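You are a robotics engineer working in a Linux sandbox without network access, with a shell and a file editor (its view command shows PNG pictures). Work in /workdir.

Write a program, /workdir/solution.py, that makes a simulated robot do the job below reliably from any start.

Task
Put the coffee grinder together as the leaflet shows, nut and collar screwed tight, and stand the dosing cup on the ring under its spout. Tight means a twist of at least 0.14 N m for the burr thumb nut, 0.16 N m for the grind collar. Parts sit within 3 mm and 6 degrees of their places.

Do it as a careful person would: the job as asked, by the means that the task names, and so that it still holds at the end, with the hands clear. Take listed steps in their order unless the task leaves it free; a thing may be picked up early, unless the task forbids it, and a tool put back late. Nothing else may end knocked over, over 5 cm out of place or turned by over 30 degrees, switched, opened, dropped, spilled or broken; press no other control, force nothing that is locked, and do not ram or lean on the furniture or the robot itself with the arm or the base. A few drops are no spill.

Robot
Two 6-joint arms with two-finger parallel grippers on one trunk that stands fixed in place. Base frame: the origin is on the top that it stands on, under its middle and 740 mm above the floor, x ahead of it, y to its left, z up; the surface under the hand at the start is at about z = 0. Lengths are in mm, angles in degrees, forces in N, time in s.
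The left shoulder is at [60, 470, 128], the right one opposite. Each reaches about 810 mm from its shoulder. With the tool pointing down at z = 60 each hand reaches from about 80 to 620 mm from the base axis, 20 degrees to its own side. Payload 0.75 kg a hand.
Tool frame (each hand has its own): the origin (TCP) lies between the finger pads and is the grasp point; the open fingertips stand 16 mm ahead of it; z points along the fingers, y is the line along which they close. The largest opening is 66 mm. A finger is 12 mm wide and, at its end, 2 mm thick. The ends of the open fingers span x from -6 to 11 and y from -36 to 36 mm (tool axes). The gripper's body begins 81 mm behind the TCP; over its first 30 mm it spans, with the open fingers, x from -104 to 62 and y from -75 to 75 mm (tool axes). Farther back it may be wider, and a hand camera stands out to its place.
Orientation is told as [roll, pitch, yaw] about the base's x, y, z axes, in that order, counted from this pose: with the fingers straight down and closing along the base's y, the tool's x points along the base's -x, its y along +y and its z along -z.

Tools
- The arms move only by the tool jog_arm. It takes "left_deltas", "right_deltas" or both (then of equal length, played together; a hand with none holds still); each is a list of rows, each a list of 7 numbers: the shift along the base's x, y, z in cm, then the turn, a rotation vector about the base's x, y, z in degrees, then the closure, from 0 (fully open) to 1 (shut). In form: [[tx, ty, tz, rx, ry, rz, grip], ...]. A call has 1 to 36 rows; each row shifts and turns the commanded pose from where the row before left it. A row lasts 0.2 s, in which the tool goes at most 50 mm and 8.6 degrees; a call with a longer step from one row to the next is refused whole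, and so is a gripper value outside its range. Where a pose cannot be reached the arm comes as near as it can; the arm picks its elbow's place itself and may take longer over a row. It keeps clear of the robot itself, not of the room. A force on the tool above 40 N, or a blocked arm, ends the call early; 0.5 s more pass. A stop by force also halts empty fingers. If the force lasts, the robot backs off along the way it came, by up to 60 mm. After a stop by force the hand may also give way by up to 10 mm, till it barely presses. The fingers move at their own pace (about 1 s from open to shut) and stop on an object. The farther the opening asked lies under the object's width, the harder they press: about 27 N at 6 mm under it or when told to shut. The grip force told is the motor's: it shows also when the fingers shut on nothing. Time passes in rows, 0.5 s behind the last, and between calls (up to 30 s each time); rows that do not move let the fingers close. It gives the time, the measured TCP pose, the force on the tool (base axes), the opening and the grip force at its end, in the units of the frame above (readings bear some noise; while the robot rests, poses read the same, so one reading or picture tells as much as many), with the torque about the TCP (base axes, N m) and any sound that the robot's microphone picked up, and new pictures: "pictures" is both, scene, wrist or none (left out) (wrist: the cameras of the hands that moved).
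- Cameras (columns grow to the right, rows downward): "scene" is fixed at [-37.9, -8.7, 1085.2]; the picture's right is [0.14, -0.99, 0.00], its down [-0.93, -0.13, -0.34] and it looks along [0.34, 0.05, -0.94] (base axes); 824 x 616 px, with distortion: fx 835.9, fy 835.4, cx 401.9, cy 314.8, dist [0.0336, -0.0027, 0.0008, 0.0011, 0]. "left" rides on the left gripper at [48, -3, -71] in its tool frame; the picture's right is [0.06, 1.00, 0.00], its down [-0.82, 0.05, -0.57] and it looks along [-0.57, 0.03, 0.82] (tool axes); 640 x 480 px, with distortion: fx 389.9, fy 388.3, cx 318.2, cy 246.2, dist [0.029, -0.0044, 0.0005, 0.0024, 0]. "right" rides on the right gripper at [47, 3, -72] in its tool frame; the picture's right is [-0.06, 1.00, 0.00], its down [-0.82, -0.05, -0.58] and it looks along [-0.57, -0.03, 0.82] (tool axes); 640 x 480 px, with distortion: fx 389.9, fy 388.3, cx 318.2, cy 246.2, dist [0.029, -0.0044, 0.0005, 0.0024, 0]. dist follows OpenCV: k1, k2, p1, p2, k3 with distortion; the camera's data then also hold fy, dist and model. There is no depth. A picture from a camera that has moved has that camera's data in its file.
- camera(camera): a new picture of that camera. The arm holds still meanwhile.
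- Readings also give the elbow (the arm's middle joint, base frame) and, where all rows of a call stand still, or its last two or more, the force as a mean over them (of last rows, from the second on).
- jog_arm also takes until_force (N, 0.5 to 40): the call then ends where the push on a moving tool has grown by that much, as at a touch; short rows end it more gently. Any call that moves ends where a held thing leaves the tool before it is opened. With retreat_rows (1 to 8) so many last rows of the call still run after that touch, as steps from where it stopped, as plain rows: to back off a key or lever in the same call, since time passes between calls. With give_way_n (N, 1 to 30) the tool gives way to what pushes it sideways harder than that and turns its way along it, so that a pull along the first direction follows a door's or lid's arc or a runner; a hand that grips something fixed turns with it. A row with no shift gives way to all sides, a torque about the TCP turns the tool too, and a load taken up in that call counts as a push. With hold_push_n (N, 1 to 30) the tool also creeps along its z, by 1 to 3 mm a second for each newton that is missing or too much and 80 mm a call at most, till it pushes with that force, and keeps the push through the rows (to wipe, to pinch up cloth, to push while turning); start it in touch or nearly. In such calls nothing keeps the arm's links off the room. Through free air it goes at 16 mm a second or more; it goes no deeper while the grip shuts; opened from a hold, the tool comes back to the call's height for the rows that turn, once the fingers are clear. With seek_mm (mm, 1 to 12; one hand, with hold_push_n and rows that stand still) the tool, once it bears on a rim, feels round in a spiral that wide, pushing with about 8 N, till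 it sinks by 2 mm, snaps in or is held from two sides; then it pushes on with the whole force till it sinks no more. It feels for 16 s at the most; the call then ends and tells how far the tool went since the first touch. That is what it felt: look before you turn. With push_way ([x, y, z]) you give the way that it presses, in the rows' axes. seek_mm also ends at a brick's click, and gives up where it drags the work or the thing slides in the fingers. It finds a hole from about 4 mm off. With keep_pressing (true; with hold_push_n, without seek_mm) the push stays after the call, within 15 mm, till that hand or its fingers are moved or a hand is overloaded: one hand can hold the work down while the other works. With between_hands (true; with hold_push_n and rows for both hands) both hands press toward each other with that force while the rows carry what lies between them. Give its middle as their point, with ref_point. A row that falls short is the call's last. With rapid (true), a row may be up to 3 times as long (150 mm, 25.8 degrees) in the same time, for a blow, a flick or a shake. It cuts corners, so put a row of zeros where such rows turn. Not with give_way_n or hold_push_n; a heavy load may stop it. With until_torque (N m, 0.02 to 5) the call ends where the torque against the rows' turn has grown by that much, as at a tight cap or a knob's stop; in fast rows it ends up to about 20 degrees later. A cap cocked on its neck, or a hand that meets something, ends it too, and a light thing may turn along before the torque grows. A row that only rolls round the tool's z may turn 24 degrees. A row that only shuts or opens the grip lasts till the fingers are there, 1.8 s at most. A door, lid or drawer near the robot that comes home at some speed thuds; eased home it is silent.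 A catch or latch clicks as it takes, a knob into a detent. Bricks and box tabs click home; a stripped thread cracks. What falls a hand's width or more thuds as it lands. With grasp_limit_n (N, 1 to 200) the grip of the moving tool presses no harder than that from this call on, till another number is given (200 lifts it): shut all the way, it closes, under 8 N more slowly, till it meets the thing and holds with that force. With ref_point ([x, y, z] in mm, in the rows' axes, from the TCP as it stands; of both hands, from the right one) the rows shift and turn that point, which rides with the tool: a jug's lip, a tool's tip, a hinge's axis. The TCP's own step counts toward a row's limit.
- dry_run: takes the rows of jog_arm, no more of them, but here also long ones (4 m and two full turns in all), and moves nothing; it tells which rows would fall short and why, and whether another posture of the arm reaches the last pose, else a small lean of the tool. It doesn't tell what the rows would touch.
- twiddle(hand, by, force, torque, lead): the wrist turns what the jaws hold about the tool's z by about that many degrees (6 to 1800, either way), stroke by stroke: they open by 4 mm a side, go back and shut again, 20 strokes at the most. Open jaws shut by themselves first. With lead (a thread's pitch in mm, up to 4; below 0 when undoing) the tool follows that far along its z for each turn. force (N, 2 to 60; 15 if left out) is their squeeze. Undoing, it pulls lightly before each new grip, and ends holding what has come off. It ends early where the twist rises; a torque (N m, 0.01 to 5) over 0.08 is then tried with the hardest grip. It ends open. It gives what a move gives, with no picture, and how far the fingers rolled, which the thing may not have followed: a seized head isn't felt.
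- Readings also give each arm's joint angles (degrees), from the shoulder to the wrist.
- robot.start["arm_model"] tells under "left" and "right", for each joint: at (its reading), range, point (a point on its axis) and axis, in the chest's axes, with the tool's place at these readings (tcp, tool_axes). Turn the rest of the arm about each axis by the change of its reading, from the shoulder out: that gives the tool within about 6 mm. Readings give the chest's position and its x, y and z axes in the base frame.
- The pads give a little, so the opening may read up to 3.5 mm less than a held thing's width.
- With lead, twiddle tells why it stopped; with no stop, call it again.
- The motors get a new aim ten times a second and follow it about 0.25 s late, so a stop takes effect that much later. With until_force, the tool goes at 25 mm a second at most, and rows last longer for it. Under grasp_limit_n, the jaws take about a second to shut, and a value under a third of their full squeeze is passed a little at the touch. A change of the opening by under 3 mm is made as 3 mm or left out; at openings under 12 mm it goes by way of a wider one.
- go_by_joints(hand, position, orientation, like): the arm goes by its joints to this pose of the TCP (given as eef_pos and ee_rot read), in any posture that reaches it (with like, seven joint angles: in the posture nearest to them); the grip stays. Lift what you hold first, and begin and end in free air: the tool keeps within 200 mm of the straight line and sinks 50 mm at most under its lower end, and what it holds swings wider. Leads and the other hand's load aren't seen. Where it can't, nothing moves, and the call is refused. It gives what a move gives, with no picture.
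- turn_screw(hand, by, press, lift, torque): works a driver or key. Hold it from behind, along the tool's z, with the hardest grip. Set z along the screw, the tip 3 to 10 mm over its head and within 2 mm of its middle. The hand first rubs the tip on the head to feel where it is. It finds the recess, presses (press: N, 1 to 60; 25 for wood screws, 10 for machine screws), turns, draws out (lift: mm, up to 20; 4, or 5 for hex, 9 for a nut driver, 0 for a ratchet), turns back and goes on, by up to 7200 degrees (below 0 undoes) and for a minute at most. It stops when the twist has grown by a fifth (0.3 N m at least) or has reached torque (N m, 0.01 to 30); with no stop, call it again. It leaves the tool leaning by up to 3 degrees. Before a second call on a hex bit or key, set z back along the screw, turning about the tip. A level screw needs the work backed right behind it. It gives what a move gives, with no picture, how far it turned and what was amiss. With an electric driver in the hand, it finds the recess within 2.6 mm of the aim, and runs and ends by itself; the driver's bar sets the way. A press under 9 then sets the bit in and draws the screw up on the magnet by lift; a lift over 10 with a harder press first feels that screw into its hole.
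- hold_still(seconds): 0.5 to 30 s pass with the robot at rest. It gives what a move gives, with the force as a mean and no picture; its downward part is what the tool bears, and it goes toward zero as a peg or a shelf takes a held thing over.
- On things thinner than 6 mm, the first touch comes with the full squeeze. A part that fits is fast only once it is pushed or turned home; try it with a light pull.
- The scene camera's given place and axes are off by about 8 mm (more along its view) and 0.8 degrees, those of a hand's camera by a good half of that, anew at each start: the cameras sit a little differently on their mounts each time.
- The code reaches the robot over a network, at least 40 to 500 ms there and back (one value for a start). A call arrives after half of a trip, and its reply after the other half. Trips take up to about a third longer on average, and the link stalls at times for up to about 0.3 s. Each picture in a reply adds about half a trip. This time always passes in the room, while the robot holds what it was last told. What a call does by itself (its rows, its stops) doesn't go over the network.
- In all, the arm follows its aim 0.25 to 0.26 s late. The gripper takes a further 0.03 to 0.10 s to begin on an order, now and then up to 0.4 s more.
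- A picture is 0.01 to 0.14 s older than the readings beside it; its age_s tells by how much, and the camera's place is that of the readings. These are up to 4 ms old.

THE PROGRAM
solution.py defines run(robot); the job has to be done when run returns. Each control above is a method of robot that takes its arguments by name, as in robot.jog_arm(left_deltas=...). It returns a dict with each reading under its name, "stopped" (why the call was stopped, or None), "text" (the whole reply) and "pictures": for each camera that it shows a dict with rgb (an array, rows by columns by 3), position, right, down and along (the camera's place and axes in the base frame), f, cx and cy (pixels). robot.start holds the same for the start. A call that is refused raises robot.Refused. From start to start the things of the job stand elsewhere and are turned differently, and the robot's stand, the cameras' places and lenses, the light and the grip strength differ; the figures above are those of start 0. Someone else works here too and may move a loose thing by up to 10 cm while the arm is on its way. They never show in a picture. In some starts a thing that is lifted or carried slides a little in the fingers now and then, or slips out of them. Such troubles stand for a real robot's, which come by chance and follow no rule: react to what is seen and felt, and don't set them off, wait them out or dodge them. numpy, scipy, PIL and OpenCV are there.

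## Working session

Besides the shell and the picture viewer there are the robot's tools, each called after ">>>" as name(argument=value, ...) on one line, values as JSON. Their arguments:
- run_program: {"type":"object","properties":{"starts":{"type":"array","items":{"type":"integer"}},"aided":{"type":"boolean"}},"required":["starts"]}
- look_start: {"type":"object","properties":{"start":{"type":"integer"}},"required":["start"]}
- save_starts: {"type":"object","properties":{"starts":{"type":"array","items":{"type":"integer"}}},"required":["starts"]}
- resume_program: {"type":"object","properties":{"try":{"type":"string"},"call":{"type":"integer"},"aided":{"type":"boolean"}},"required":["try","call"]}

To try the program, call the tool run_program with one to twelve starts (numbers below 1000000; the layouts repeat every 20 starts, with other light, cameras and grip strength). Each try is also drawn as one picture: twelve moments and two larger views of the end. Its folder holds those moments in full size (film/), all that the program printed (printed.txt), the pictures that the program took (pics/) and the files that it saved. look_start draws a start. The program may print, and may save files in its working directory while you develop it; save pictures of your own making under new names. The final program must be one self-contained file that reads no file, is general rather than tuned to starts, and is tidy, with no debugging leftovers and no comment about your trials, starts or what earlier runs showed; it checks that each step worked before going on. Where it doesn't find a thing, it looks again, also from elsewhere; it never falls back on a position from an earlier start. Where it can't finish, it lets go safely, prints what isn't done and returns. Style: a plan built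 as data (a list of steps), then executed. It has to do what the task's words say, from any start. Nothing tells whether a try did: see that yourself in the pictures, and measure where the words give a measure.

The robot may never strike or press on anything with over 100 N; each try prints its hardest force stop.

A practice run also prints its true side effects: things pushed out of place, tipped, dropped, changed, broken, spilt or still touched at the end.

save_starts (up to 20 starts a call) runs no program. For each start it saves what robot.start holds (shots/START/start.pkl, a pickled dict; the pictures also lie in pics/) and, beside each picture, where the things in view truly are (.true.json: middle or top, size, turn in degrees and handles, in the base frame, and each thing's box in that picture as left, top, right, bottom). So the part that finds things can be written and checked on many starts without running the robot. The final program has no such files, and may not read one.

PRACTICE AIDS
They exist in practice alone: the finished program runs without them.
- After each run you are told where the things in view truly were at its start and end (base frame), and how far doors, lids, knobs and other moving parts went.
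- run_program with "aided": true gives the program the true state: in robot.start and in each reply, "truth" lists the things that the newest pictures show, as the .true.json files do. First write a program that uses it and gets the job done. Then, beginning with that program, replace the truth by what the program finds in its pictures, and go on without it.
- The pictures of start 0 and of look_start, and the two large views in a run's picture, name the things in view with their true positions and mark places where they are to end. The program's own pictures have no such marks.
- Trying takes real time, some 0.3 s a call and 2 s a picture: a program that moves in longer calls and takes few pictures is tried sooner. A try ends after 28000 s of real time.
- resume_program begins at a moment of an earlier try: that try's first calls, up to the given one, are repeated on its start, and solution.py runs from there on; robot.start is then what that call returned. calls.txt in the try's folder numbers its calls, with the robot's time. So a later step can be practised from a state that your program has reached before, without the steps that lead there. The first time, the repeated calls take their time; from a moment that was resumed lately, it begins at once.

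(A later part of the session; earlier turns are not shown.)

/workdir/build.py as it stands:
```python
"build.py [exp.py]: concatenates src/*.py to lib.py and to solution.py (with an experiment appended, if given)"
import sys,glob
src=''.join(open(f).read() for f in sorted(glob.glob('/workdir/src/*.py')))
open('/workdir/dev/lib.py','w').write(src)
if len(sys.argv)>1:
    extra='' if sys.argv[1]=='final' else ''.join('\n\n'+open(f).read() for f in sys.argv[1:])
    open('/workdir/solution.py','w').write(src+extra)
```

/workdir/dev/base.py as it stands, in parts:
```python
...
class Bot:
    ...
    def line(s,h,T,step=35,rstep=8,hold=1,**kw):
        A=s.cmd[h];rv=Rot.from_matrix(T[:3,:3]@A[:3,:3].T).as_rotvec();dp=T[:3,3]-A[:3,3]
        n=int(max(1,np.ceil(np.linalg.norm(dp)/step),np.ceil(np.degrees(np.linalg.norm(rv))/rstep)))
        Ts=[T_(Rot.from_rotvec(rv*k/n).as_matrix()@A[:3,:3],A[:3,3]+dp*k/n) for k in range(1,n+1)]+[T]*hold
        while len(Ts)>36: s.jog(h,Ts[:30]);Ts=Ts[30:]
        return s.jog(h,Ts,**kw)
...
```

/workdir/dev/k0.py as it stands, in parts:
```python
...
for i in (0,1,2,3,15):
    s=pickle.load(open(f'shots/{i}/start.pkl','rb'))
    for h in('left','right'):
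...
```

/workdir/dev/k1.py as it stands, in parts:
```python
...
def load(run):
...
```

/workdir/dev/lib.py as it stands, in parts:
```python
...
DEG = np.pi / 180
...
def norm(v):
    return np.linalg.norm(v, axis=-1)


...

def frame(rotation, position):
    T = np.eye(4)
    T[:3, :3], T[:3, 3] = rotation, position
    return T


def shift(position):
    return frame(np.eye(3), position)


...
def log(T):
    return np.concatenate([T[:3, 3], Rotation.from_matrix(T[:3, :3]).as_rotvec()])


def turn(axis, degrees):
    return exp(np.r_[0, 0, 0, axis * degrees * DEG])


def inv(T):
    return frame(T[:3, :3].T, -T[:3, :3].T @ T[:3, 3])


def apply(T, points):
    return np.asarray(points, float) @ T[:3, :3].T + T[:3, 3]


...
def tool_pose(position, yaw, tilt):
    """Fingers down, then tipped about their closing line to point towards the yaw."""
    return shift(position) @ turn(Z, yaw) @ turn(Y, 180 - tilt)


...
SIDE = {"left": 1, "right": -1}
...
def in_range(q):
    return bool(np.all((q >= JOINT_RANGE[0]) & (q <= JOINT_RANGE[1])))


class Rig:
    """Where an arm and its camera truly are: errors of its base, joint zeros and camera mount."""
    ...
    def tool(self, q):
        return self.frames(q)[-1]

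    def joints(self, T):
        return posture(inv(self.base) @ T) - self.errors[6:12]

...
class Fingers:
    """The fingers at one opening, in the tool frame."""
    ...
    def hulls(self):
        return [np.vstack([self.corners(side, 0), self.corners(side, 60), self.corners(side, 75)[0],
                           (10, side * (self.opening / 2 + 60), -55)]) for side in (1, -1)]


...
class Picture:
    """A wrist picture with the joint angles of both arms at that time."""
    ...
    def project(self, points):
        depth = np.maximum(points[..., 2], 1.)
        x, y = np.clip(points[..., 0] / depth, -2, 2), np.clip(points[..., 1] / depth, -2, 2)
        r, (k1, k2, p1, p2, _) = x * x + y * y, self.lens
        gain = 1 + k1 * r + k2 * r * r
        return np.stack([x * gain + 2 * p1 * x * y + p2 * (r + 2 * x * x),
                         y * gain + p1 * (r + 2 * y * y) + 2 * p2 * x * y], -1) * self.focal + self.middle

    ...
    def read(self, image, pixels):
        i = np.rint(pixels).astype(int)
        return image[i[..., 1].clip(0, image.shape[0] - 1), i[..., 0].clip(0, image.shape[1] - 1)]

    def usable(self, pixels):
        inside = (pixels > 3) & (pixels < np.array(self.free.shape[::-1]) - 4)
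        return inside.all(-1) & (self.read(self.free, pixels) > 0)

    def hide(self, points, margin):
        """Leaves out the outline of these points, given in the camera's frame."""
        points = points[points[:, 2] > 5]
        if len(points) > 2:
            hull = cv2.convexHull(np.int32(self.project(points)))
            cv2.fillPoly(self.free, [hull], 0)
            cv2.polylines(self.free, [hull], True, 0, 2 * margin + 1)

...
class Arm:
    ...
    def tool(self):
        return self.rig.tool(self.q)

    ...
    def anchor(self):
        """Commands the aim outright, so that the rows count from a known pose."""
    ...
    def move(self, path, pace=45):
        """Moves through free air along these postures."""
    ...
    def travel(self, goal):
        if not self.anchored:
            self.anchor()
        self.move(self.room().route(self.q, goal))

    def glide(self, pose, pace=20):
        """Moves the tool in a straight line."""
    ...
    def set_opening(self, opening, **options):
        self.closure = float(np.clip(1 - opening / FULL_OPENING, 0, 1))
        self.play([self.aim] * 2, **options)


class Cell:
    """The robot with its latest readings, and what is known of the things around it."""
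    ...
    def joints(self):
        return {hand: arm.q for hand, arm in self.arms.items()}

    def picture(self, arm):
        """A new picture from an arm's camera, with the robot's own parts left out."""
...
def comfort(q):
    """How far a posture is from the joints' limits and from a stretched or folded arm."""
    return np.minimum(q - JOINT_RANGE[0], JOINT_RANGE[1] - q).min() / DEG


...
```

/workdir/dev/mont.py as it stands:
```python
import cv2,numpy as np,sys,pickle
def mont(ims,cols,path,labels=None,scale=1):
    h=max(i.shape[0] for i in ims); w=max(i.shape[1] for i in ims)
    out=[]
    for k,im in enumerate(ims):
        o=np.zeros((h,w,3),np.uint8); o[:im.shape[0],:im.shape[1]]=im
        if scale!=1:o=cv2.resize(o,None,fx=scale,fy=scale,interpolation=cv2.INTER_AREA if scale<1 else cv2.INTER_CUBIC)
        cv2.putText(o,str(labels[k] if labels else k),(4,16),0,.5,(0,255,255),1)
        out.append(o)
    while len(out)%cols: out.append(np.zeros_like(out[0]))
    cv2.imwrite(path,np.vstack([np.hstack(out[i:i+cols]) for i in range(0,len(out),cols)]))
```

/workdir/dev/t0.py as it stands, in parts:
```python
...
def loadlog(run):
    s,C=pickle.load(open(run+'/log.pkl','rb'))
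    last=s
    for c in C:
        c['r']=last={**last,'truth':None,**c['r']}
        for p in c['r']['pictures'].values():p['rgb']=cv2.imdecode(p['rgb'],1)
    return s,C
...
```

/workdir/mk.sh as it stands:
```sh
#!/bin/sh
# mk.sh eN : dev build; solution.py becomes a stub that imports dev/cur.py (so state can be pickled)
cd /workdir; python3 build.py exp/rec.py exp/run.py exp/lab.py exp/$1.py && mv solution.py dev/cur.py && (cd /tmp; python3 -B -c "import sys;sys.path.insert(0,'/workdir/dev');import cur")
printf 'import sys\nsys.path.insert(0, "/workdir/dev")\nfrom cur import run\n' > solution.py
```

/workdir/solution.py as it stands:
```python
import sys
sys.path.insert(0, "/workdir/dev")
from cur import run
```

View /workdir/pics/a.png

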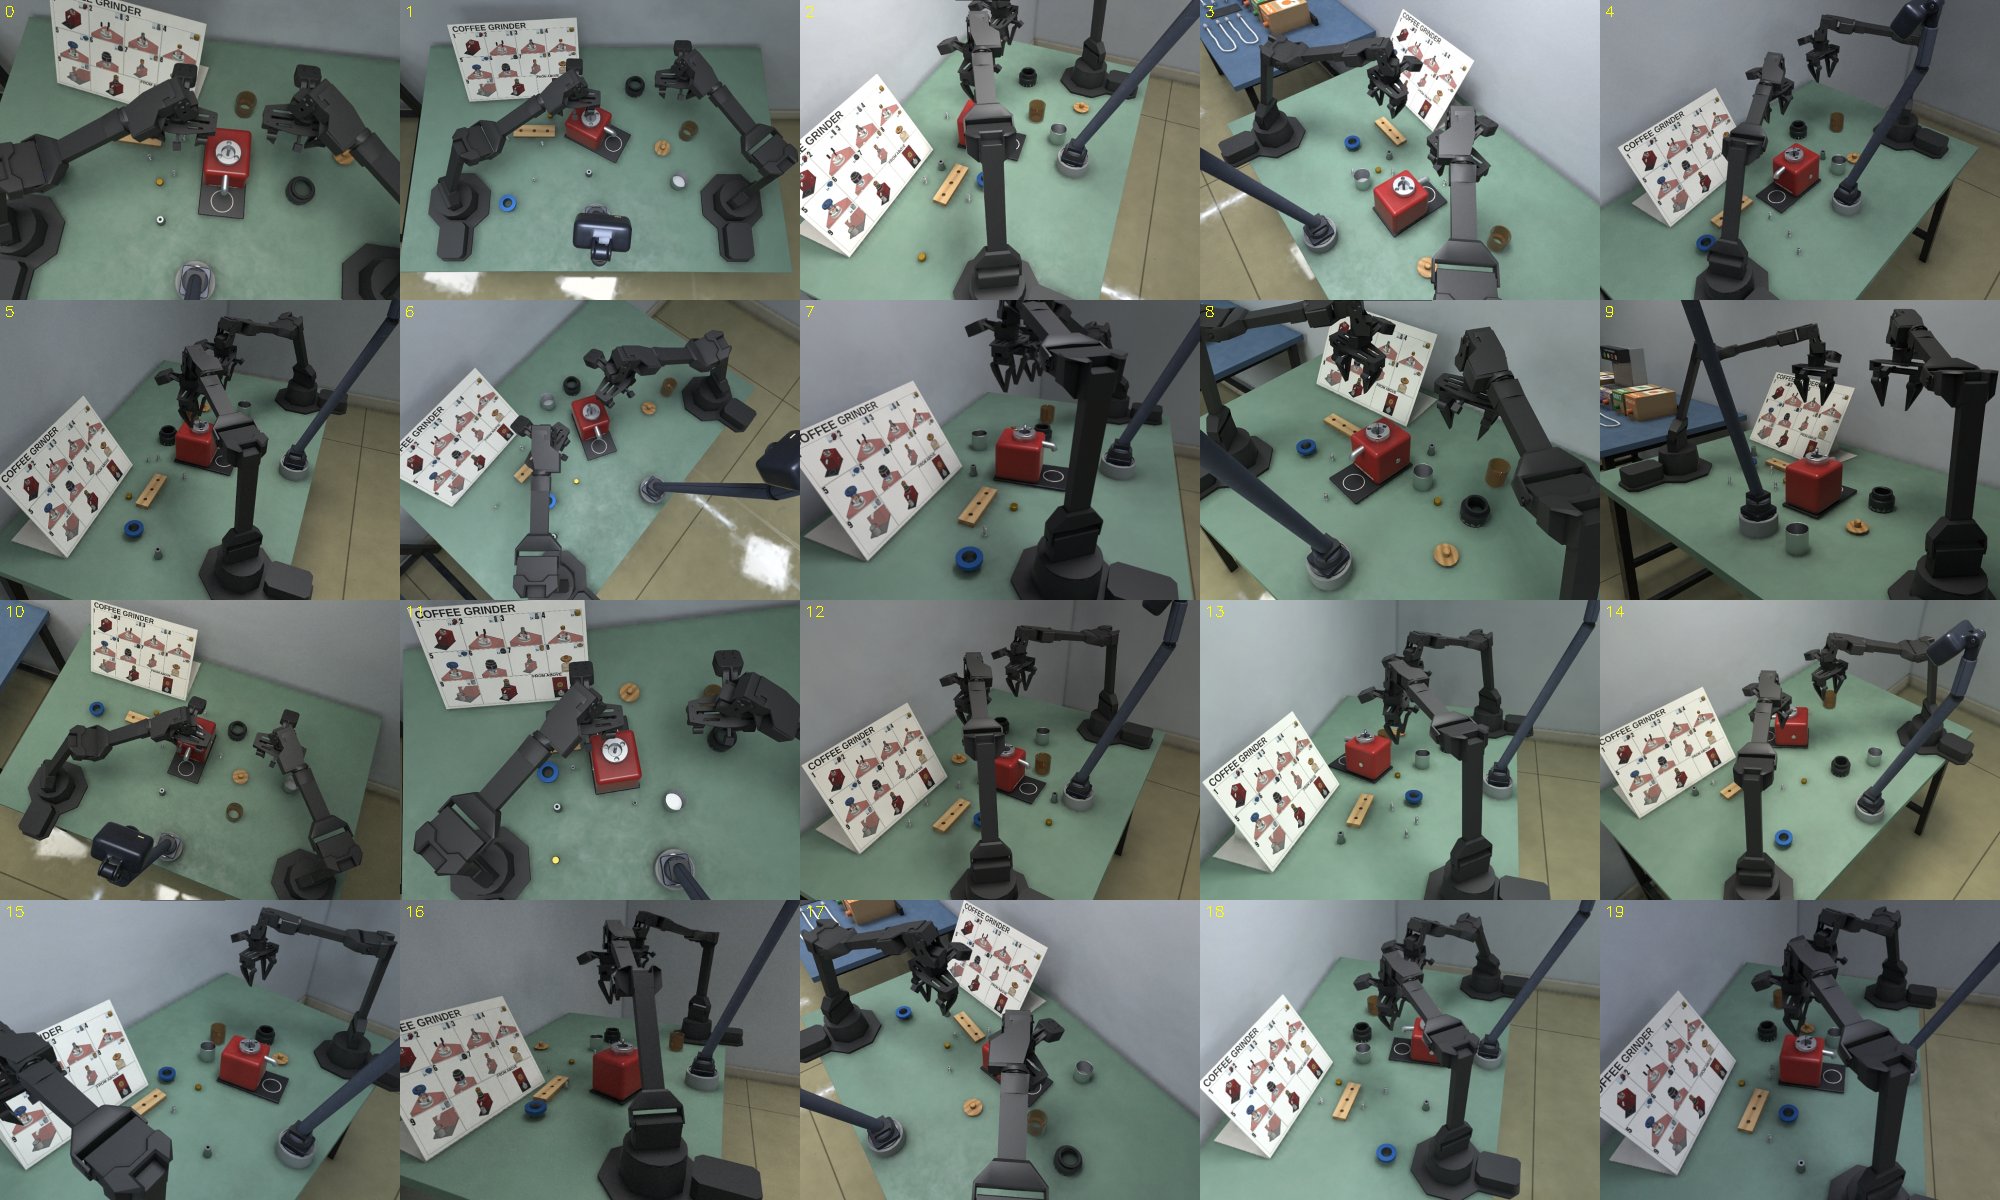

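```bash
cd /workdir; python3 - <<'E'
import sys;sys.path.insert(0,'dev')
from t0 import *
ims=[cv2.imread(f'shots/{i}/pics/000_{h}.png')[::-1,::-1].copy() for i,h in ((0,'left'),(0,'right'),(6,'left'),(13,'right'))]
# ground-plane rectification of scene pictures
R=[]
for i in (1,10,6,14):
    s=pickle.load(open(f'shots/{i}/start.pkl','rb'));d=s['pictures']['scene'];p=Picture(d,'left',None)
    T=frame(np.c_[d['right'],d['down'],d['along']],d['position'])
    xs,ys=np.meshgrid(np.linspace(1000,-440,480),np.linspace(960,-960,640),indexing='ij')
    uv=p.project(apply(inv(T),np.stack([xs,ys,0*xs],-1)))
    im=cv2.remap(d['rgb'][...,::-1].copy(),np.float32(uv),None,1)
    for x in range(-400,1000,200):cv2.line(im,(0,(1000-x)//3),(640,(1000-x)//3),(0,0,255),1);cv2.putText(im,str(x),(0,(1000-x)//3),0,.4,(255,255,255))
    for y in range(-800,900,400):cv2.line(im,((960-y)//3,0),((960-y)//3,480),(0,0,255),1);cv2.putText(im,str(y),((960-y)//3,470),0,.4,(255,255,255))
    R.append(im)
mont(ims+R,4,'pics/a.png',scale=.75)
for i in range(20):
    s=pickle.load(open(f'shots/{i}/start.pkl','rb'));print(i,s['left_eef_pos'],s['right_eef_pos'],s['chest position'] if 'chest position' in s else [k for k in s if 'chest' in k])
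E
```

```text
0 [281.7, 72.0, 268.4] [313.6, -165.0, 269.5] [-0.1, 0.0, 127.9]
1 [282.9, 66.9, 269.0] [342.5, -240.8, 271.1] [0.0, 0.0, 128.1]
2 [282.2, 68.0, 269.0] [311.4, -169.2, 269.9] [0.0, 0.1, 128.2]
3 [335.3, 116.2, 269.6] [293.5, -198.3, 297.2] [0.0, 0.0, 128.0]
4 [286.4, 46.9, 269.0] [322.7, -266.8, 270.8] [-0.1, 0.1, 128.0]
5 [294.2, 197.6, 291.7] [284.3, -60.8, 268.8] [0.1, -0.1, 127.9]
6 [303.1, 184.1, 270.2] [277.6, -85.0, 305.8] [-0.1, -0.1, 128.3]
7 [284.5, 212.0, 313.2] [288.4, -32.6, 268.3] [-0.1, 0.0, 127.9]
8 [304.7, 181.1, 268.6] [334.3, -117.8, 267.5] [0.0, 0.1, 127.9]
9 [335.2, 116.1, 268.8] [302.3, -185.6, 313.0] [-0.0, 0.1, 128.1]
10 [287.7, 42.4, 268.5] [340.4, -242.6, 269.9] [0.0, -0.0, 128.1]
11 [303.4, 183.8, 270.1] [276.4, -88.9, 299.3] [0.2, 0.1, 128.0]
12 [339.4, 102.9, 268.3] [314.0, -164.3, 268.8] [-0.1, -0.1, 127.8]
13 [313.5, 165.2, 269.9] [327.4, -135.6, 269.5] [-0.1, -0.1, 128.0]
14 [329.1, 131.8, 268.8] [321.5, -148.7, 270.1] [0.1, -0.1, 128.0]
15 [396.7, 470.5, 265.8] [375.9, -308.1, 270.3] [-0.1, 0.2, 128.0]
16 [286.9, 42.8, 268.9] [279.3, -217.2, 300.3] [-0.1, 0.0, 127.8]
17 [269.8, 109.0, 300.9] [305.0, -180.5, 270.5] [-0.1, 0.0, 128.1]
18 [299.6, 189.7, 271.2] [288.8, -34.2, 268.2] [0.1, 0.0, 127.9]
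19 [316.7, 159.5, 270.5] [285.1, -55.7, 268.6] [0.1, -0.1, 128.1]
```

View /workdir/pics/a.png

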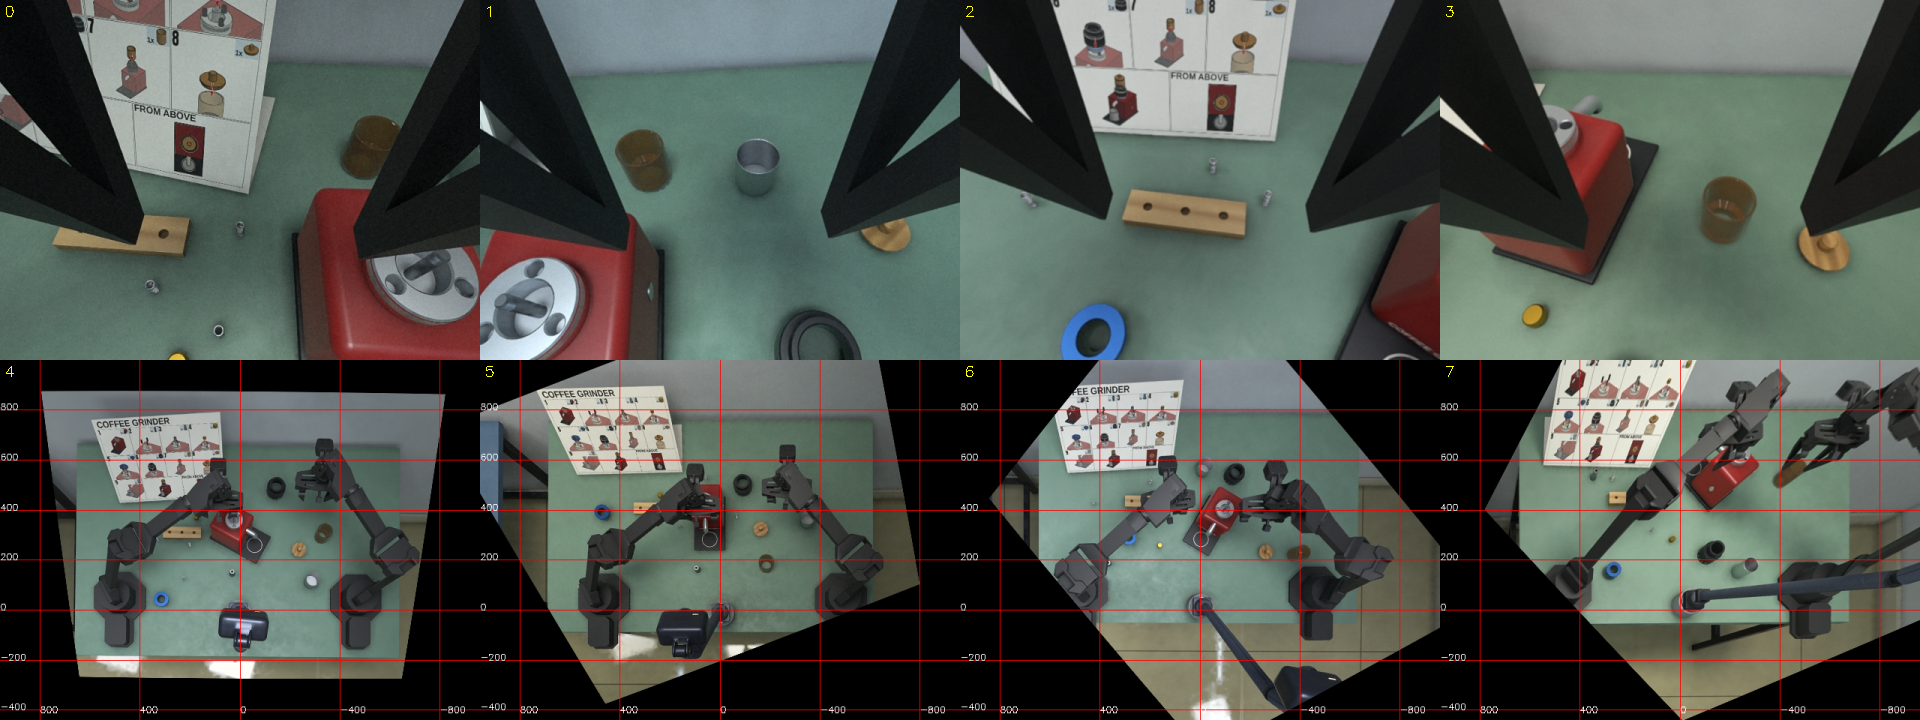

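```bash
cd /workdir
python3 build.py; cat > dev/lay.py <<'E'
import json,glob
KIND = {"burr spring": "spring", "cone burr": "cone", "burr thumb nut": "nut", "ring burr": "ring", "grind collar": "collar", "bean hopper": "hopper", "hopper lid": "lid", "dosing cup": "cup","coffee grinder":"grinder","spring block":"block","grinder leaflet":"leaflet"}
def layout(i):
    out={}
    for f in glob.glob(f'/workdir/shots/{i%20}/pics/*.true.json'):
        for t in json.load(open(f))['things']: out[(t['name'],*t['centre'])]=dict(t,kind=KIND[t['name']])
    try:
        for t in json.load(open(f'/workdir/shots/{i%20}/more.json')): out.setdefault((t['name'],*t['centre']),dict(t,kind=KIND[t['name']]))
    except FileNotFoundError: pass
    return sorted(out.values(),key=lambda t:list(KIND.values()).index(t['kind']))
E
cat > dev/sv.py <<'E'
from t0 import *
from lay import *
print([len(layout(i)) for i in range(20)])
d=pickle.load(open('/workdir/shots/0/start.pkl','rb'))['pictures']['left']
rig=Rig('left');pic=Picture(d,'left',None)
for hull in Fingers(66).hulls():pic.hide(apply(inv(rig.mount),hull),14)
g=np.array([(x,y,15) for x in range(-30,681,30) for y in range(-540,541,30)],float)
g=g[(norm(g[:,:2]-(60,470))>130)&(norm(g[:,:2]-(60,-470))>130)&(norm(g[:,:2])>65)]
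mir=np.array([np.argmin(norm(g-p*(1,-1,1))) for p in g])
C=[]
for b,r,yaw,tilt in product(range(-90,11,10),(240,300,360,420),range(-150,151,30),(-10,0,10,20)):
    p=rig.shoulder*(1,1,0)+apply(turn(Z,b),[r,0,320])
    if p[1]<70 or p[0]<90 or abs(yaw)>30 and tilt: continue
    T=tool_pose(p,b+yaw,tilt);q=rig.joints(T)
    if not in_range(q) or comfort(q)<4: continue
    cam=T@rig.mount;P=apply(inv(cam),g);uv=pic.project(P);v=g-cam[:3,3]
    ok=(P[:,2]>0)&pic.usable(uv)&(abs(uv-(320,240))<(300,220)).all(1)
    w=ok*np.clip((680-norm(v))/200,0,1)
    C.append(((b,r,yaw,tilt),p,w,v[:,:2]/-v[:,2:]))
print(len(C))
# utility: seen despite a random blocker => views from differing directions
def util(S):
    W=np.array([C[i][2] for i in S]);V=np.array([C[i][3] for i in S])
    W=np.vstack([W,W[:,mir]]);V=np.vstack([V,V[:,mir]*(1,-1)]);u=0
    for a in range(0,360,60):
        blocked=np.clip(V@[np.cos(a*DEG),np.sin(a*DEG)]*2.5,0,1)
        u=u+1-np.prod(1-.6*W*(1-blocked),0)
    return u/6
def sc(S):return np.sqrt(util(S)+.01).mean()
S=[]
for k in range(8):
    S.append(max(range(len(C)),key=lambda i:sc(S+[i])))
for it in range(2):
    for k in range(len(S)):
        S[k]=max(range(len(C)),key=lambda i:sc(S[:k]+[i]+S[k+1:]))
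u=util(S);print(np.percentile(u,[0,5,25,50]))
for i in sorted(S,key=lambda i:C[i][0]):print(C[i][0],C[i][1])
E
cd dev; time python3 sv.py
```

```text
[13, 13, 13, 13, 12, 13, 13, 12, 13, 13, 12, 13, 13, 13, 13, 11, 11, 12, 13, 13]
723
[0.18 0.44 0.65 0.81]
(-80, 240, 0, -10) [101.68 233.65 320.  ]
(-80, 240, 30, -10) [101.68 233.65 320.  ]
(-60, 420, -150, 0) [270.   106.27 320.  ]
(-50, 420, 90, 0) [329.97 148.26 320.  ]
(-40, 420, 0, 0) [381.74 200.03 320.  ]
(-30, 240, 30, -10) [267.85 350.   320.  ]
(10, 420, -120, 0) [473.62 542.93 320.  ]
(10, 420, -90, 0) [473.62 542.93 320.  ]
real	0m5.648s
user	0m5.756s
sys	0m0.056s
```

```bash
cd /workdir; cat >> dev/sv.py <<'E'
def add(p,yaw,tilt):
    T=tool_pose(np.array([*p,320.]),yaw,tilt);q=rig.joints(T);print(p,yaw,tilt,in_range(q),(q/DEG).round())
    cam=T@rig.mount;P=apply(inv(cam),g);uv=pic.project(P);v=g-cam[:3,3]
    ok=(P[:,2]>0)&pic.usable(uv)&(abs(uv-(320,240))<(300,220)).all(1)
    C.append((0,p,ok*np.clip((680-norm(v))/200,0,1),v[:,:2]/-v[:,2:]));return len(C)-1
S=[add(*a) for a in [((260,380),-10,-10),((470,480),-130,0),((470,480),-70,0),((390,170),0,0),((390,170),60,0),((390,170),-80,0),((260,120),-200,0),((110,240),-30,-10),((110,240),-80,-10)]]
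u=util(S);print(np.percentile(u,[0,5,25,50]));print(g[np.argsort(u)[:16],:2].tolist())
E
cd dev; python3 sv.py | tail -11; head -5 ../runs/024_start0/calls.txt | cut -c1-200; grep -n "^606" ../runs/024_start0/calls.txt | cut -c1-250; tail -2 ../runs/024_start0/calls.txt | cut -c1-200
```

```text
(260, 380) -10 -10 True [-22. -18.  91.  -2. 116. -13.]
(470, 480) -130 0 True [  1.  15.  52.  -0. 113. 131.]
(470, 480) -70 0 True [  1.  15.  52.  -0. 113.  71.]
(390, 170) 0 0 True [-42.  26.  34.   0. 120. -42.]
(390, 170) 60 0 True [ -42.   26.   34.    0.  120. -102.]
(390, 170) -80 0 True [-42.  26.  34.  -0. 120.  38.]
(260, 120) -200 0 True [-60.  13.  55.  -0. 112. 140.]
(110, 240) -30 -10 True [-72. -16.  90.  -7. 114. -45.]
(110, 240) -80 -10 True [-78. -15.  88.   0. 116.   2.]
[0.   0.34 0.66 0.83]
[[180.0, 540.0], [180.0, -540.0], [660.0, 0.0], [630.0, 0.0], [600.0, 0.0], [600.0, 30.0], [600.0, -30.0], [540.0, 540.0], [540.0, -540.0], [510.0, 540.0], [510.0, -540.0], [480.0, -540.0], [480.0, 540.0], [450.0, 540.0], [450.0, -540.0], [-30.0, -360.0]]
1 3.0 s jog_arm
2 5.5 s jog_arm
3 6.5 s jog_arm
4 7.3 s jog_arm
5 9.2 s jog_arm
606:606 954.0 s jog_arm
794 1210.5 s jog_arm
795 1213.5 s jog_arm
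```

```bash
cd /workdir; cat > exp/rec.py <<'E'
import sys, pickle, time, traceback, os
np.set_printoptions(precision=2, suppress=True, linewidth=200)
LOG = open("log.txt", "w")
def note(*a):
    print(*[round(float(x), 2) if isinstance(x, (float, np.floating)) else x for x in a], file=LOG, flush=True)
class Recorder:
    def __init__(s, robot):
        s.robot, s.start, s.Refused, s.t0, s.n, s.file = robot, robot.start, robot.Refused, time.time(), 0, open("log.pkl", "wb")
        pickle.dump(s.start, s.file)
    def __getattr__(s, name):
        def f(**kw):
            t = time.time(); r = getattr(s.robot, name)(**kw); s.n += 1
            q = dict(r); q["pictures"] = {k: dict(v, rgb=None) for k, v in (r.get("pictures") or {}).items()}
            pickle.dump(dict(n=s.n, name=name, kw=kw, r=q, real=time.time() - t), s.file); s.file.flush()
            return r
        return f
    def save(s): s.file.close()
KIND = {"burr spring": "spring", "cone burr": "cone", "burr thumb nut": "nut", "ring burr": "ring", "grind collar": "collar", "bean hopper": "hopper", "hopper lid": "lid", "dosing cup": "cup"}
E
cat > exp/e14.py <<'E'
SURVEY = [((260,380),-10,-10), ((440,470),-150,0), ((440,470),-70,0), ((370,180),60,0), ((370,180),-15,0), ((370,180),-90,0), ((260,120),-200,0), ((110,240),-30,-10), ((110,240),-80,-10)]
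def go(rec):
    cell = Cell(rec)
    def goto(arm, p, yaw, tilt):
        s = SIDE[arm.hand]; arm.travel(arm.rig.joints(tool_pose([p[0], p[1] * s, 320], yaw * s, tilt)))
    for arm in cell.arms.values():
        arm.anchor(); arm.glide(shift((315 - arm.tool[2, 3]) * Z) @ arm.tool); goto(arm, (230, 440), -10, 0)
    for arm in cell.arms.values():
        for w in (20, 66): arm.set_opening(w); cell.picture(arm)
        for v in SURVEY: goto(arm, *v); cell.picture(arm)
        goto(arm, (230, 440), -10, 0)
E
./mk.sh e14; cat >> dev/t0.py <<'E'
import glob,os
def loadlog(run,n0=0):
    if not os.path.isdir(run): run=sorted(glob.glob('/workdir/runs/'+run+'*'))[0]
    f=open(run+'/log.pkl','rb');s=pickle.load(f)
    if isinstance(s,tuple):
        s,C=s
        for c in C:
            for p in c['r']['pictures'].values():p['rgb']=cv2.imdecode(p['rgb'],1)
    else:
        C=[]
        while True:
            try:C.append(pickle.load(f))
            except Exception:break
        for h in SIDE:
            files=sorted(glob.glob(run+'/pics/*_%s.png'%h),key=lambda f:int(os.path.basename(f).split('_')[0]));P=[c['r']['pictures'][h] for c in C if h in c['r']['pictures']]
            for p,f in zip(P[::-1],files[::-1]):p['file']=f
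        for c in C:c['r']['pictures']={h:Lazy(p) for h,p in c['r']['pictures'].items()}
    last=s
    for c in C:c['r']=last={**last,'truth':None,**c['r']}
    return s,C
class Lazy(dict):
    def __getitem__(s,k):return cv2.imread(s['file'])[...,::-1].copy() if k=='rgb' else dict.__getitem__(s,k)
E
```

```text
(no output)
```

>>> run_program(starts=[20,21,22,23,24,25,26,27,28,29], aided=true)

```text
start 20: the program ran to its end; ended at 110 s after 52 calls; force stops 0; side effects: none; picture: runs/025_start20/film.png
truly, at the start (base frame, mm): coffee grinder middle [281.0, -39.0, 85.0], turned -88.0 degrees; burr spring middle [383.0, 88.0, 13.0], turned 110.0 degrees; burr spring middle [274.0, 100.0, 13.0], turned 157.0 degrees; burr spring middle [310.0, 175.0, 13.0], turned 147.0 degrees; cone burr middle [140.0, 113.0, 17.0], turned 33.0 degrees; ring burr middle [229.0, 424.0, 15.0], turned -87.0 degrees; bean hopper middle [499.0, -72.0, 34.0], turned 159.0 degrees; hopper lid middle [399.0, -363.0, 14.0], turned 127.0 degrees; dosing cup middle [483.0, -216.0, 29.0], turned 134.0 degrees; burr thumb nut middle [245.0, 135.0, 8.0], turned -128.0 degrees; grind collar middle [274.0, -246.0, 26.0], turned -84.0 degrees; spring block middle [370.0, 225.0, 8.0], turned -90.0 degrees; grinder leaflet middle [567.0, 273.0, 133.0], turned -100.0 degrees
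truly, at the end (base frame, mm): coffee grinder middle [281.0, -39.0, 85.0], turned -88.0 degrees; burr spring middle [383.0, 88.0, 13.0], turned 110.0 degrees; burr spring middle [274.0, 100.0, 13.0], turned 157.0 degrees; burr spring middle [310.0, 175.0, 13.0], turned 147.0 degrees; cone burr middle [140.0, 113.0, 17.0], turned 33.0 degrees; ring burr middle [229.0, 424.0, 15.0], turned -87.0 degrees; bean hopper middle [499.0, -72.0, 34.0], turned 159.0 degrees; hopper lid middle [399.0, -363.0, 14.0], turned 127.0 degrees; dosing cup middle [483.0, -216.0, 29.0], turned 134.0 degrees; burr thumb nut middle [245.0, 135.0, 8.0], turned -128.0 degrees; grind collar middle [274.0, -246.0, 26.0], turned -84.0 degrees; spring block middle [370.0, 225.0, 8.0], turned -90.0 degrees; grinder leaflet middle [567.0, 273.0, 133.0], turned -100.0 degrees

start 21: the program ran to its end; ended at 105 s after 52 calls; force stops 0; side effects: none; picture: runs/025_start21/film.png
truly, at the start (base frame, mm): coffee grinder middle [305.0, -6.0, 85.0], turned -28.0 degrees; burr spring middle [272.0, 194.0, 13.0], turned -6.0 degrees; burr spring middle [136.0, 216.0, 13.0], turned 62.0 degrees; cone burr middle [161.0, 25.0, 17.0], turned -107.0 degrees; ring burr middle [52.0, 301.0, 15.0], turned 162.0 degrees; bean hopper middle [313.0, -330.0, 34.0], turned 167.0 degrees; hopper lid middle [258.0, -241.0, 14.0], turned -22.0 degrees; dosing cup middle [130.0, -288.0, 29.0], turned -30.0 degrees; burr thumb nut middle [384.0, 170.0, 8.0], turned 177.0 degrees; grind collar middle [498.0, -146.0, 26.0], turned -133.0 degrees; grinder leaflet middle [551.0, 272.0, 133.0], turned -86.0 degrees; spring block middle [320.0, 225.0, 8.0], turned -90.0 degrees
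truly, at the end (base frame, mm): coffee grinder middle [305.0, -6.0, 85.0], turned -28.0 degrees; burr spring middle [294.0, 322.0, 13.0], turned -25.0 degrees; burr spring middle [272.0, 194.0, 13.0], turned -6.0 degrees; burr spring middle [136.0, 216.0, 13.0], turned 62.0 degrees; cone burr middle [161.0, 25.0, 17.0], turned -107.0 degrees; ring burr middle [52.0, 301.0, 15.0], turned 162.0 degrees; bean hopper middle [313.0, -330.0, 34.0], turned 167.0 degrees; hopper lid middle [258.0, -241.0, 14.0], turned -22.0 degrees; dosing cup middle [130.0, -288.0, 29.0], turned -30.0 degrees; burr thumb nut middle [384.0, 170.0, 8.0], turned 177.0 degrees; grind collar middle [498.0, -146.0, 26.0], turned -133.0 degrees; spring block middle [320.0, 225.0, 8.0], turned -90.0 degrees; grinder leaflet middle [551.0, 272.0, 133.0], turned -86.0 degrees

start 22: the program ran to its end; ended at 102 s after 52 calls; force stops 0; side effects: none; picture: runs/025_start22/film.png
truly, at the start (base frame, mm): coffee grinder middle [280.0, 3.0, 85.0], turned -84.0 degrees; burr spring middle [400.0, 246.0, 13.0], turned -124.0 degrees; burr spring middle [247.0, 252.0, 13.0], turned -135.0 degrees; burr spring middle [483.0, -44.0, 13.0], turned 105.0 degrees; cone burr middle [382.0, 175.0, 17.0], turned 143.0 degrees; ring burr middle [224.0, 177.0, 15.0], turned 127.0 degrees; bean hopper middle [180.0, -170.0, 34.0], turned 78.0 degrees; hopper lid middle [41.0, -290.0, 14.0], turned -1.0 degrees; dosing cup middle [78.0, -93.0, 29.0], turned -10.0 degrees; burr thumb nut middle [278.0, 465.0, 8.0], turned 140.0 degrees; grind collar middle [285.0, -370.0, 26.0], turned -22.0 degrees; spring block middle [320.0, 225.0, 8.0], turned -90.0 degrees; grinder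 leaflet middle [547.0, 327.0, 133.0], turned -91.0 degrees
truly, at the end (base frame, mm): coffee grinder middle [280.0, 3.0, 85.0], turned -84.0 degrees; burr spring middle [400.0, 246.0, 13.0], turned -124.0 degrees; burr spring middle [247.0, 252.0, 13.0], turned -135.0 degrees; burr spring middle [483.0, -44.0, 13.0], turned 105.0 degrees; cone burr middle [382.0, 175.0, 17.0], turned 143.0 degrees; ring burr middle [224.0, 177.0, 15.0], turned 127.0 degrees; bean hopper middle [180.0, -170.0, 34.0], turned 78.0 degrees; hopper lid middle [41.0, -290.0, 14.0], turned -1.0 degrees; dosing cup middle [78.0, -93.0, 29.0], turned -10.0 degrees; burr thumb nut middle [278.0, 465.0, 8.0], turned 140.0 degrees; grind collar middle [285.0, -370.0, 26.0], turned -22.0 degrees; spring block middle [320.0, 225.0, 8.0], turned -90.0 degrees; grinder leaflet middle [547.0, 327.0, 133.0], turned -91.0 degrees

start 23: the program ran to its end; ended at 101 s after 52 calls; force stops 0; side effects: none; picture: runs/025_start23/film.png
truly, at the start (base frame, mm): coffee grinder middle [284.0, -73.0, 85.0], turned 89.0 degrees; burr spring middle [201.0, 146.0, 13.0], turned -70.0 degrees; burr spring middle [313.0, 63.0, 13.0], turned -62.0 degrees; burr spring middle [427.0, -77.0, 13.0], turned 118.0 degrees; cone burr middle [346.0, 128.0, 17.0], turned -64.0 degrees; ring burr middle [268.0, 253.0, 15.0], turned 108.0 degrees; bean hopper middle [408.0, -328.0, 34.0], turned -88.0 degrees; hopper lid middle [198.0, -262.0, 14.0], turned -58.0 degrees; dosing cup middle [206.0, 87.0, 29.0], turned -11.0 degrees; burr thumb nut middle [279.0, 102.0, 8.0], turned -136.0 degrees; grind collar middle [515.0, -58.0, 26.0], turned -37.0 degrees; spring block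 middle [420.0, 225.0, 8.0], turned -90.0 degrees; grinder leaflet middle [656.0, 334.0, 133.0], turned -92.0 degrees
truly, at the end (base frame, mm): coffee grinder middle [284.0, -73.0, 85.0], turned 89.0 degrees; burr spring middle [201.0, 146.0, 13.0], turned -70.0 degrees; burr spring middle [313.0, 63.0, 13.0], turned -62.0 degrees; burr spring middle [427.0, -77.0, 13.0], turned 118.0 degrees; cone burr middle [346.0, 128.0, 17.0], turned -64.0 degrees; ring burr middle [268.0, 253.0, 15.0], turned 108.0 degrees; bean hopper middle [408.0, -328.0, 34.0], turned -88.0 degrees; hopper lid middle [198.0, -262.0, 14.0], turned -58.0 degrees; dosing cup middle [206.0, 87.0, 29.0], turned -11.0 degrees; burr thumb nut middle [279.0, 102.0, 8.0], turned -136.0 degrees; grind collar middle [515.0, -58.0, 26.0], turned -37.0 degrees; spring block middle [420.0, 225.0, 8.0], turned -90.0 degrees

start 24: the program ran to its end; ended at 1 s after 1 calls; force stops 0; side effects: none; picture: runs/025_start24/film.png
truly, at the start (base frame, mm): coffee grinder middle [201.0, 65.0, 85.0], turned 179.0 degrees; burr spring middle [-5.0, 256.0, 13.0], turned -105.0 degrees; burr spring middle [61.0, 224.0, 13.0], turned 119.0 degrees; burr spring middle [157.0, 210.0, 13.0], turned 74.0 degrees; cone burr middle [213.0, -146.0, 17.0], turned 89.0 degrees; ring burr middle [224.0, 423.0, 15.0], turned 59.0 degrees; bean hopper middle [284.0, -333.0, 34.0], turned 44.0 degrees; hopper lid middle [115.0, -217.0, 14.0], turned -100.0 degrees; dosing cup middle [123.0, -122.0, 29.0], turned 113.0 degrees; burr thumb nut middle [181.0, 354.0, 8.0], turned -63.0 degrees; grind collar middle [385.0, -203.0, 26.0], turned 163.0 degrees; grinder leaflet middle [494.0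, 249.0, 133.0], turned -84.0 degrees; spring block middle [270.0, 275.0, 8.0], turned -90.0 degrees
truly, at the end (base frame, mm): coffee grinder middle [201.0, 65.0, 85.0], turned 179.0 degrees; burr spring middle [-5.0, 256.0, 13.0], turned -105.0 degrees; burr spring middle [61.0, 224.0, 13.0], turned 119.0 degrees; burr spring middle [157.0, 210.0, 13.0], turned 74.0 degrees; cone burr middle [213.0, -146.0, 17.0], turned 89.0 degrees; ring burr middle [224.0, 423.0, 15.0], turned 59.0 degrees; bean hopper middle [284.0, -333.0, 34.0], turned 44.0 degrees; hopper lid middle [115.0, -217.0, 14.0], turned -100.0 degrees; dosing cup middle [123.0, -122.0, 29.0], turned 113.0 degrees; burr thumb nut middle [181.0, 354.0, 8.0], turned -63.0 degrees; grind collar middle [385.0, -203.0, 26.0], turned 163.0 degrees; grinder leaflet middle [494.0, 249.0, 133.0], turned -84.0 degrees; spring block middle [270.0, 275.0, 8.0], turned -90.0 degrees

  File "/workdir/dev/cur.py", line 1140, in go
    arm.anchor(); arm.glide(shift((315 - arm.tool[2, 3]) * Z) @ arm.tool); goto(arm, (230, 440), -10, 0)
                  ~~~~~~~~~^^^^^^^^^^^^^^^^^^^^^^^^^^^^^^^^^^^^^^^^^^^^^^
  File "/workdir/dev/cur.py", line 868, in glide
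    raise Trouble(f"the {self.hand} arm cannot reach along the line")
cur.Trouble: the left arm cannot reach along the line

start 25: the program ran to its end; ended at 101 s after 52 calls; force stops 0; side effects: none; picture: runs/025_start25/film.png
truly, at the start (base frame, mm): coffee grinder middle [307.0, 47.0, 85.0], turned -89.0 degrees; burr spring middle [470.0, 117.0, 13.0], turned 57.0 degrees; burr spring middle [501.0, 138.0, 13.0], turned 99.0 degrees; burr spring middle [344.0, 175.0, 13.0], turned -84.0 degrees; cone burr middle [291.0, 498.0, 17.0], turned 132.0 degrees; ring burr middle [393.0, 450.0, 15.0], turned -32.0 degrees; bean hopper middle [443.0, -147.0, 34.0], turned -16.0 degrees; hopper lid middle [433.0, -255.0, 14.0], turned 11.0 degrees; dosing cup middle [259.0, -266.0, 29.0], turned -135.0 degrees; burr thumb nut middle [480.0, 325.0, 8.0], turned -12.0 degrees; grind collar middle [484.0, -3.0, 26.0], turned -61.0 degrees; spring block middle [420.0, 275.0, 8.0], turned -90.0 degrees; grinder leaflet middle [632.0, 393.0, 133.0], turned -88.0 degrees
truly, at the end (base frame, mm): coffee grinder middle [307.0, 47.0, 85.0], turned -89.0 degrees; burr spring middle [470.0, 117.0, 13.0], turned 57.0 degrees; burr spring middle [501.0, 138.0, 13.0], turned 99.0 degrees; cone burr middle [291.0, 498.0, 17.0], turned 132.0 degrees; ring burr middle [393.0, 450.0, 15.0], turned -32.0 degrees; bean hopper middle [443.0, -147.0, 34.0], turned -16.0 degrees; hopper lid middle [433.0, -255.0, 14.0], turned 11.0 degrees; dosing cup middle [259.0, -266.0, 29.0], turned -135.0 degrees; burr thumb nut middle [480.0, 325.0, 8.0], turned -12.0 degrees; grind collar middle [484.0, -3.0, 26.0], turned -61.0 degrees; spring block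 middle [420.0, 275.0, 8.0], turned -90.0 degrees

start 26: the program ran to its end; ended at 103 s after 52 calls; force stops 0; side effects: none; picture: runs/025_start26/film.png
truly, at the start (base frame, mm): coffee grinder middle [326.0, -40.0, 85.0], turned -120.0 degrees; burr spring middle [453.0, 124.0, 13.0], turned 81.0 degrees; burr spring middle [411.0, 427.0, 13.0], turned 167.0 degrees; burr spring middle [497.0, 199.0, 13.0], turned -37.0 degrees; cone burr middle [171.0, 366.0, 17.0], turned 7.0 degrees; ring burr middle [271.0, 285.0, 15.0], turned -17.0 degrees; bean hopper middle [210.0, -383.0, 34.0], turned 22.0 degrees; hopper lid middle [220.0, -270.0, 14.0], turned 27.0 degrees; dosing cup middle [547.0, -11.0, 29.0], turned 143.0 degrees; burr thumb nut middle [244.0, 159.0, 8.0], turned -89.0 degrees; grind collar middle [527.0, -135.0, 26.0], turned 174.0 degrees; spring block middle [420.0, 225.0, 8.0], turned -90.0 degrees; grinder leaflet middle [644.0, 328.0, 133.0], turned -86.0 degrees
truly, at the end (base frame, mm): coffee grinder middle [326.0, -40.0, 85.0], turned -120.0 degrees; burr spring middle [453.0, 124.0, 13.0], turned 81.0 degrees; burr spring middle [411.0, 427.0, 13.0], turned 167.0 degrees; burr spring middle [497.0, 199.0, 13.0], turned -37.0 degrees; cone burr middle [171.0, 366.0, 17.0], turned 7.0 degrees; ring burr middle [271.0, 285.0, 15.0], turned -17.0 degrees; bean hopper middle [210.0, -383.0, 34.0], turned 22.0 degrees; hopper lid middle [220.0, -270.0, 14.0], turned 27.0 degrees; dosing cup middle [547.0, -11.0, 29.0], turned 143.0 degrees; burr thumb nut middle [244.0, 159.0, 8.0], turned -89.0 degrees; grind collar middle [527.0, -135.0, 26.0], turned 174.0 degrees; spring block middle [420.0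, 225.0, 8.0], turned -90.0 degrees

start 27: the program ran to its end; ended at 6 s after 4 calls; force stops 0; side effects: none; picture: runs/025_start27/film.png
truly, at the start (base frame, mm): coffee grinder middle [236.0, 122.0, 85.0], turned -83.0 degrees; burr spring middle [351.0, 1.0, 13.0], turned 18.0 degrees; burr spring middle [263.0, 412.0, 13.0], turned -123.0 degrees; burr spring middle [74.0, 186.0, 13.0], turned 146.0 degrees; cone burr middle [403.0, 187.0, 17.0], turned -166.0 degrees; ring burr middle [255.0, 509.0, 15.0], turned 93.0 degrees; bean hopper middle [296.0, -283.0, 34.0], turned -1.0 degrees; hopper lid middle [390.0, -142.0, 14.0], turned 74.0 degrees; dosing cup middle [459.0, 21.0, 29.0], turned 126.0 degrees; grind collar middle [274.0, -130.0, 26.0], turned -81.0 degrees; spring block middle [320.0, 325.0, 8.0], turned -90.0 degrees; grinder leaflet middle [555.0, 370.0, 133.0], turned -91.0 degrees
truly, at the end (base frame, mm): coffee grinder middle [236.0, 122.0, 85.0], turned -83.0 degrees; burr spring middle [351.0, 1.0, 13.0], turned 18.0 degrees; burr spring middle [263.0, 412.0, 13.0], turned -123.0 degrees; burr spring middle [74.0, 186.0, 13.0], turned 146.0 degrees; cone burr middle [403.0, 187.0, 17.0], turned -166.0 degrees; ring burr middle [255.0, 509.0, 15.0], turned 93.0 degrees; bean hopper middle [296.0, -283.0, 34.0], turned -1.0 degrees; hopper lid middle [390.0, -142.0, 14.0], turned 74.0 degrees; dosing cup middle [459.0, 21.0, 29.0], turned 126.0 degrees; burr thumb nut middle [232.0, 294.0, 8.0], turned 71.0 degrees; grind collar middle [274.0, -130.0, 26.0], turned -81.0 degrees; spring block middle [320.0, 325.0, 8.0], turned -90.0 degrees; grinder leaflet middle [555.0, 370.0, 133.0], turned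 -91.0 degrees
  File "/workdir/dev/cur.py", line 1140, in go
    arm.anchor(); arm.glide(shift((315 - arm.tool[2, 3]) * Z) @ arm.tool); goto(arm, (230, 440), -10, 0)
                  ~~~~~~~~~^^^^^^^^^^^^^^^^^^^^^^^^^^^^^^^^^^^^^^^^^^^^^^
  File "/workdir/dev/cur.py", line 868, in glide
    raise Trouble(f"the {self.hand} arm cannot reach along the line")
cur.Trouble: the right arm cannot reach along the line

start 28: the program ran to its end; ended at 96 s after 52 calls; force stops 0; side effects: none; picture: runs/025_start28/film.png
truly, at the start (base frame, mm): coffee grinder middle [281.0, 126.0, 85.0], turned -99.0 degrees; burr spring middle [131.0, 157.0, 13.0], turned -73.0 degrees; burr spring middle [420.0, 255.0, 13.0], turned 22.0 degrees; burr spring middle [245.0, 251.0, 13.0], turned 69.0 degrees; cone burr middle [455.0, 39.0, 17.0], turned 112.0 degrees; ring burr middle [219.0, 335.0, 15.0], turned 49.0 degrees; bean hopper middle [473.0, -166.0, 34.0], turned -17.0 degrees; hopper lid middle [192.0, -186.0, 14.0], turned -132.0 degrees; dosing cup middle [336.0, -13.0, 29.0], turned 95.0 degrees; burr thumb nut middle [310.0, -83.0, 8.0], turned 39.0 degrees; grind collar middle [335.0, -178.0, 26.0], turned 108.0 degrees; spring block middle [370.0, 325.0, 8.0], turned -90.0 degrees; grinder leaflet middle [592.0, 385.0, 133.0], turned -88.0 degrees
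truly, at the end (base frame, mm): coffee grinder middle [281.0, 126.0, 85.0], turned -99.0 degrees; burr spring middle [131.0, 157.0, 13.0], turned -73.0 degrees; burr spring middle [420.0, 255.0, 13.0], turned 22.0 degrees; burr spring middle [245.0, 251.0, 13.0], turned 69.0 degrees; cone burr middle [455.0, 39.0, 17.0], turned 112.0 degrees; ring burr middle [219.0, 335.0, 15.0], turned 49.0 degrees; bean hopper middle [473.0, -166.0, 34.0], turned -17.0 degrees; hopper lid middle [192.0, -186.0, 14.0], turned -132.0 degrees; dosing cup middle [336.0, -13.0, 29.0], turned 95.0 degrees; burr thumb nut middle [310.0, -83.0, 8.0], turned 39.0 degrees; grind collar middle [335.0, -178.0, 26.0], turned 108.0 degrees; spring block middle [370.0, 325.0, 8.0], turned -90.0 degrees; grinder leaflet middle [592.0, 385.0, 133.0], turned -88.0 degrees

start 29: the program ran to its end; ended at 101 s after 52 calls; force stops 0; side effects: none; picture: runs/025_start29/film.png
truly, at the start (base frame, mm): coffee grinder middle [235.0, -11.0, 85.0], turned 95.0 degrees; burr spring middle [112.0, 265.0, 13.0], turned 3.0 degrees; burr spring middle [265.0, 232.0, 13.0], turned 158.0 degrees; burr spring middle [189.0, 134.0, 13.0], turned 52.0 degrees; cone burr middle [331.0, 399.0, 17.0], turned 170.0 degrees; ring burr middle [238.0, 317.0, 15.0], turned 59.0 degrees; bean hopper middle [233.0, -412.0, 34.0], turned 39.0 degrees; hopper lid middle [171.0, -186.0, 14.0], turned 61.0 degrees; dosing cup middle [-2.0, -136.0, 29.0], turned -59.0 degrees; burr thumb nut middle [243.0, 142.0, 8.0], turned 48.0 degrees; grind collar middle [318.0, -165.0, 26.0], turned -167.0 degrees; spring block middle [320.0, 225.0, 8.0], turned -90.0 degrees; grinder leaflet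 middle [517.0, 329.0, 133.0], turned -94.0 degrees
truly, at the end (base frame, mm): coffee grinder middle [235.0, -11.0, 85.0], turned 95.0 degrees; burr spring middle [112.0, 265.0, 13.0], turned 3.0 degrees; burr spring middle [265.0, 232.0, 13.0], turned 158.0 degrees; burr spring middle [189.0, 134.0, 13.0], turned 52.0 degrees; cone burr middle [331.0, 399.0, 17.0], turned 170.0 degrees; ring burr middle [238.0, 317.0, 15.0], turned 59.0 degrees; bean hopper middle [233.0, -412.0, 34.0], turned 39.0 degrees; hopper lid middle [171.0, -186.0, 14.0], turned 61.0 degrees; dosing cup middle [-2.0, -136.0, 29.0], turned -59.0 degrees; burr thumb nut middle [243.0, 142.0, 8.0], turned 48.0 degrees; grind collar middle [318.0, -165.0, 26.0], turned -167.0 degrees; grinder leaflet middle [517.0, 329.0, 133.0], turned -94.0 degrees; spring block middle [320.0, 225.0, 8.0], turned -90.0 degrees
```

```bash
cd /workdir; python3 - <<'E'
s=open('exp/e14.py').read()
s=s.replace("arm.anchor(); arm.glide(shift((315 - arm.tool[2, 3]) * Z) @ arm.tool); goto(arm, (230, 440), -10, 0)","rest = np.array([-15 * SIDE[arm.hand], -32, 103, 0, 109, 0]) * DEG; arm.anchor(); arm.move([np.r_[arm.q[0], rest[1:]], rest])")
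open('exp/e14.py','w').write(s)
E
./mk.sh e14; cd dev; python3 -c "
from t0 import *
r=Rig('left');print(r.joints(tool_pose([230,440,320],-10,0))/DEG, r.tool(np.array([-15,-32,103,0,109,0])*DEG)[:3,3])"; rm -rf ../runs/025_start24 ../runs/025_start27
```

```text
[-10.01 -31.92 101.27   0.   110.65  -0.01] [229.17 424.67 311.72]
```

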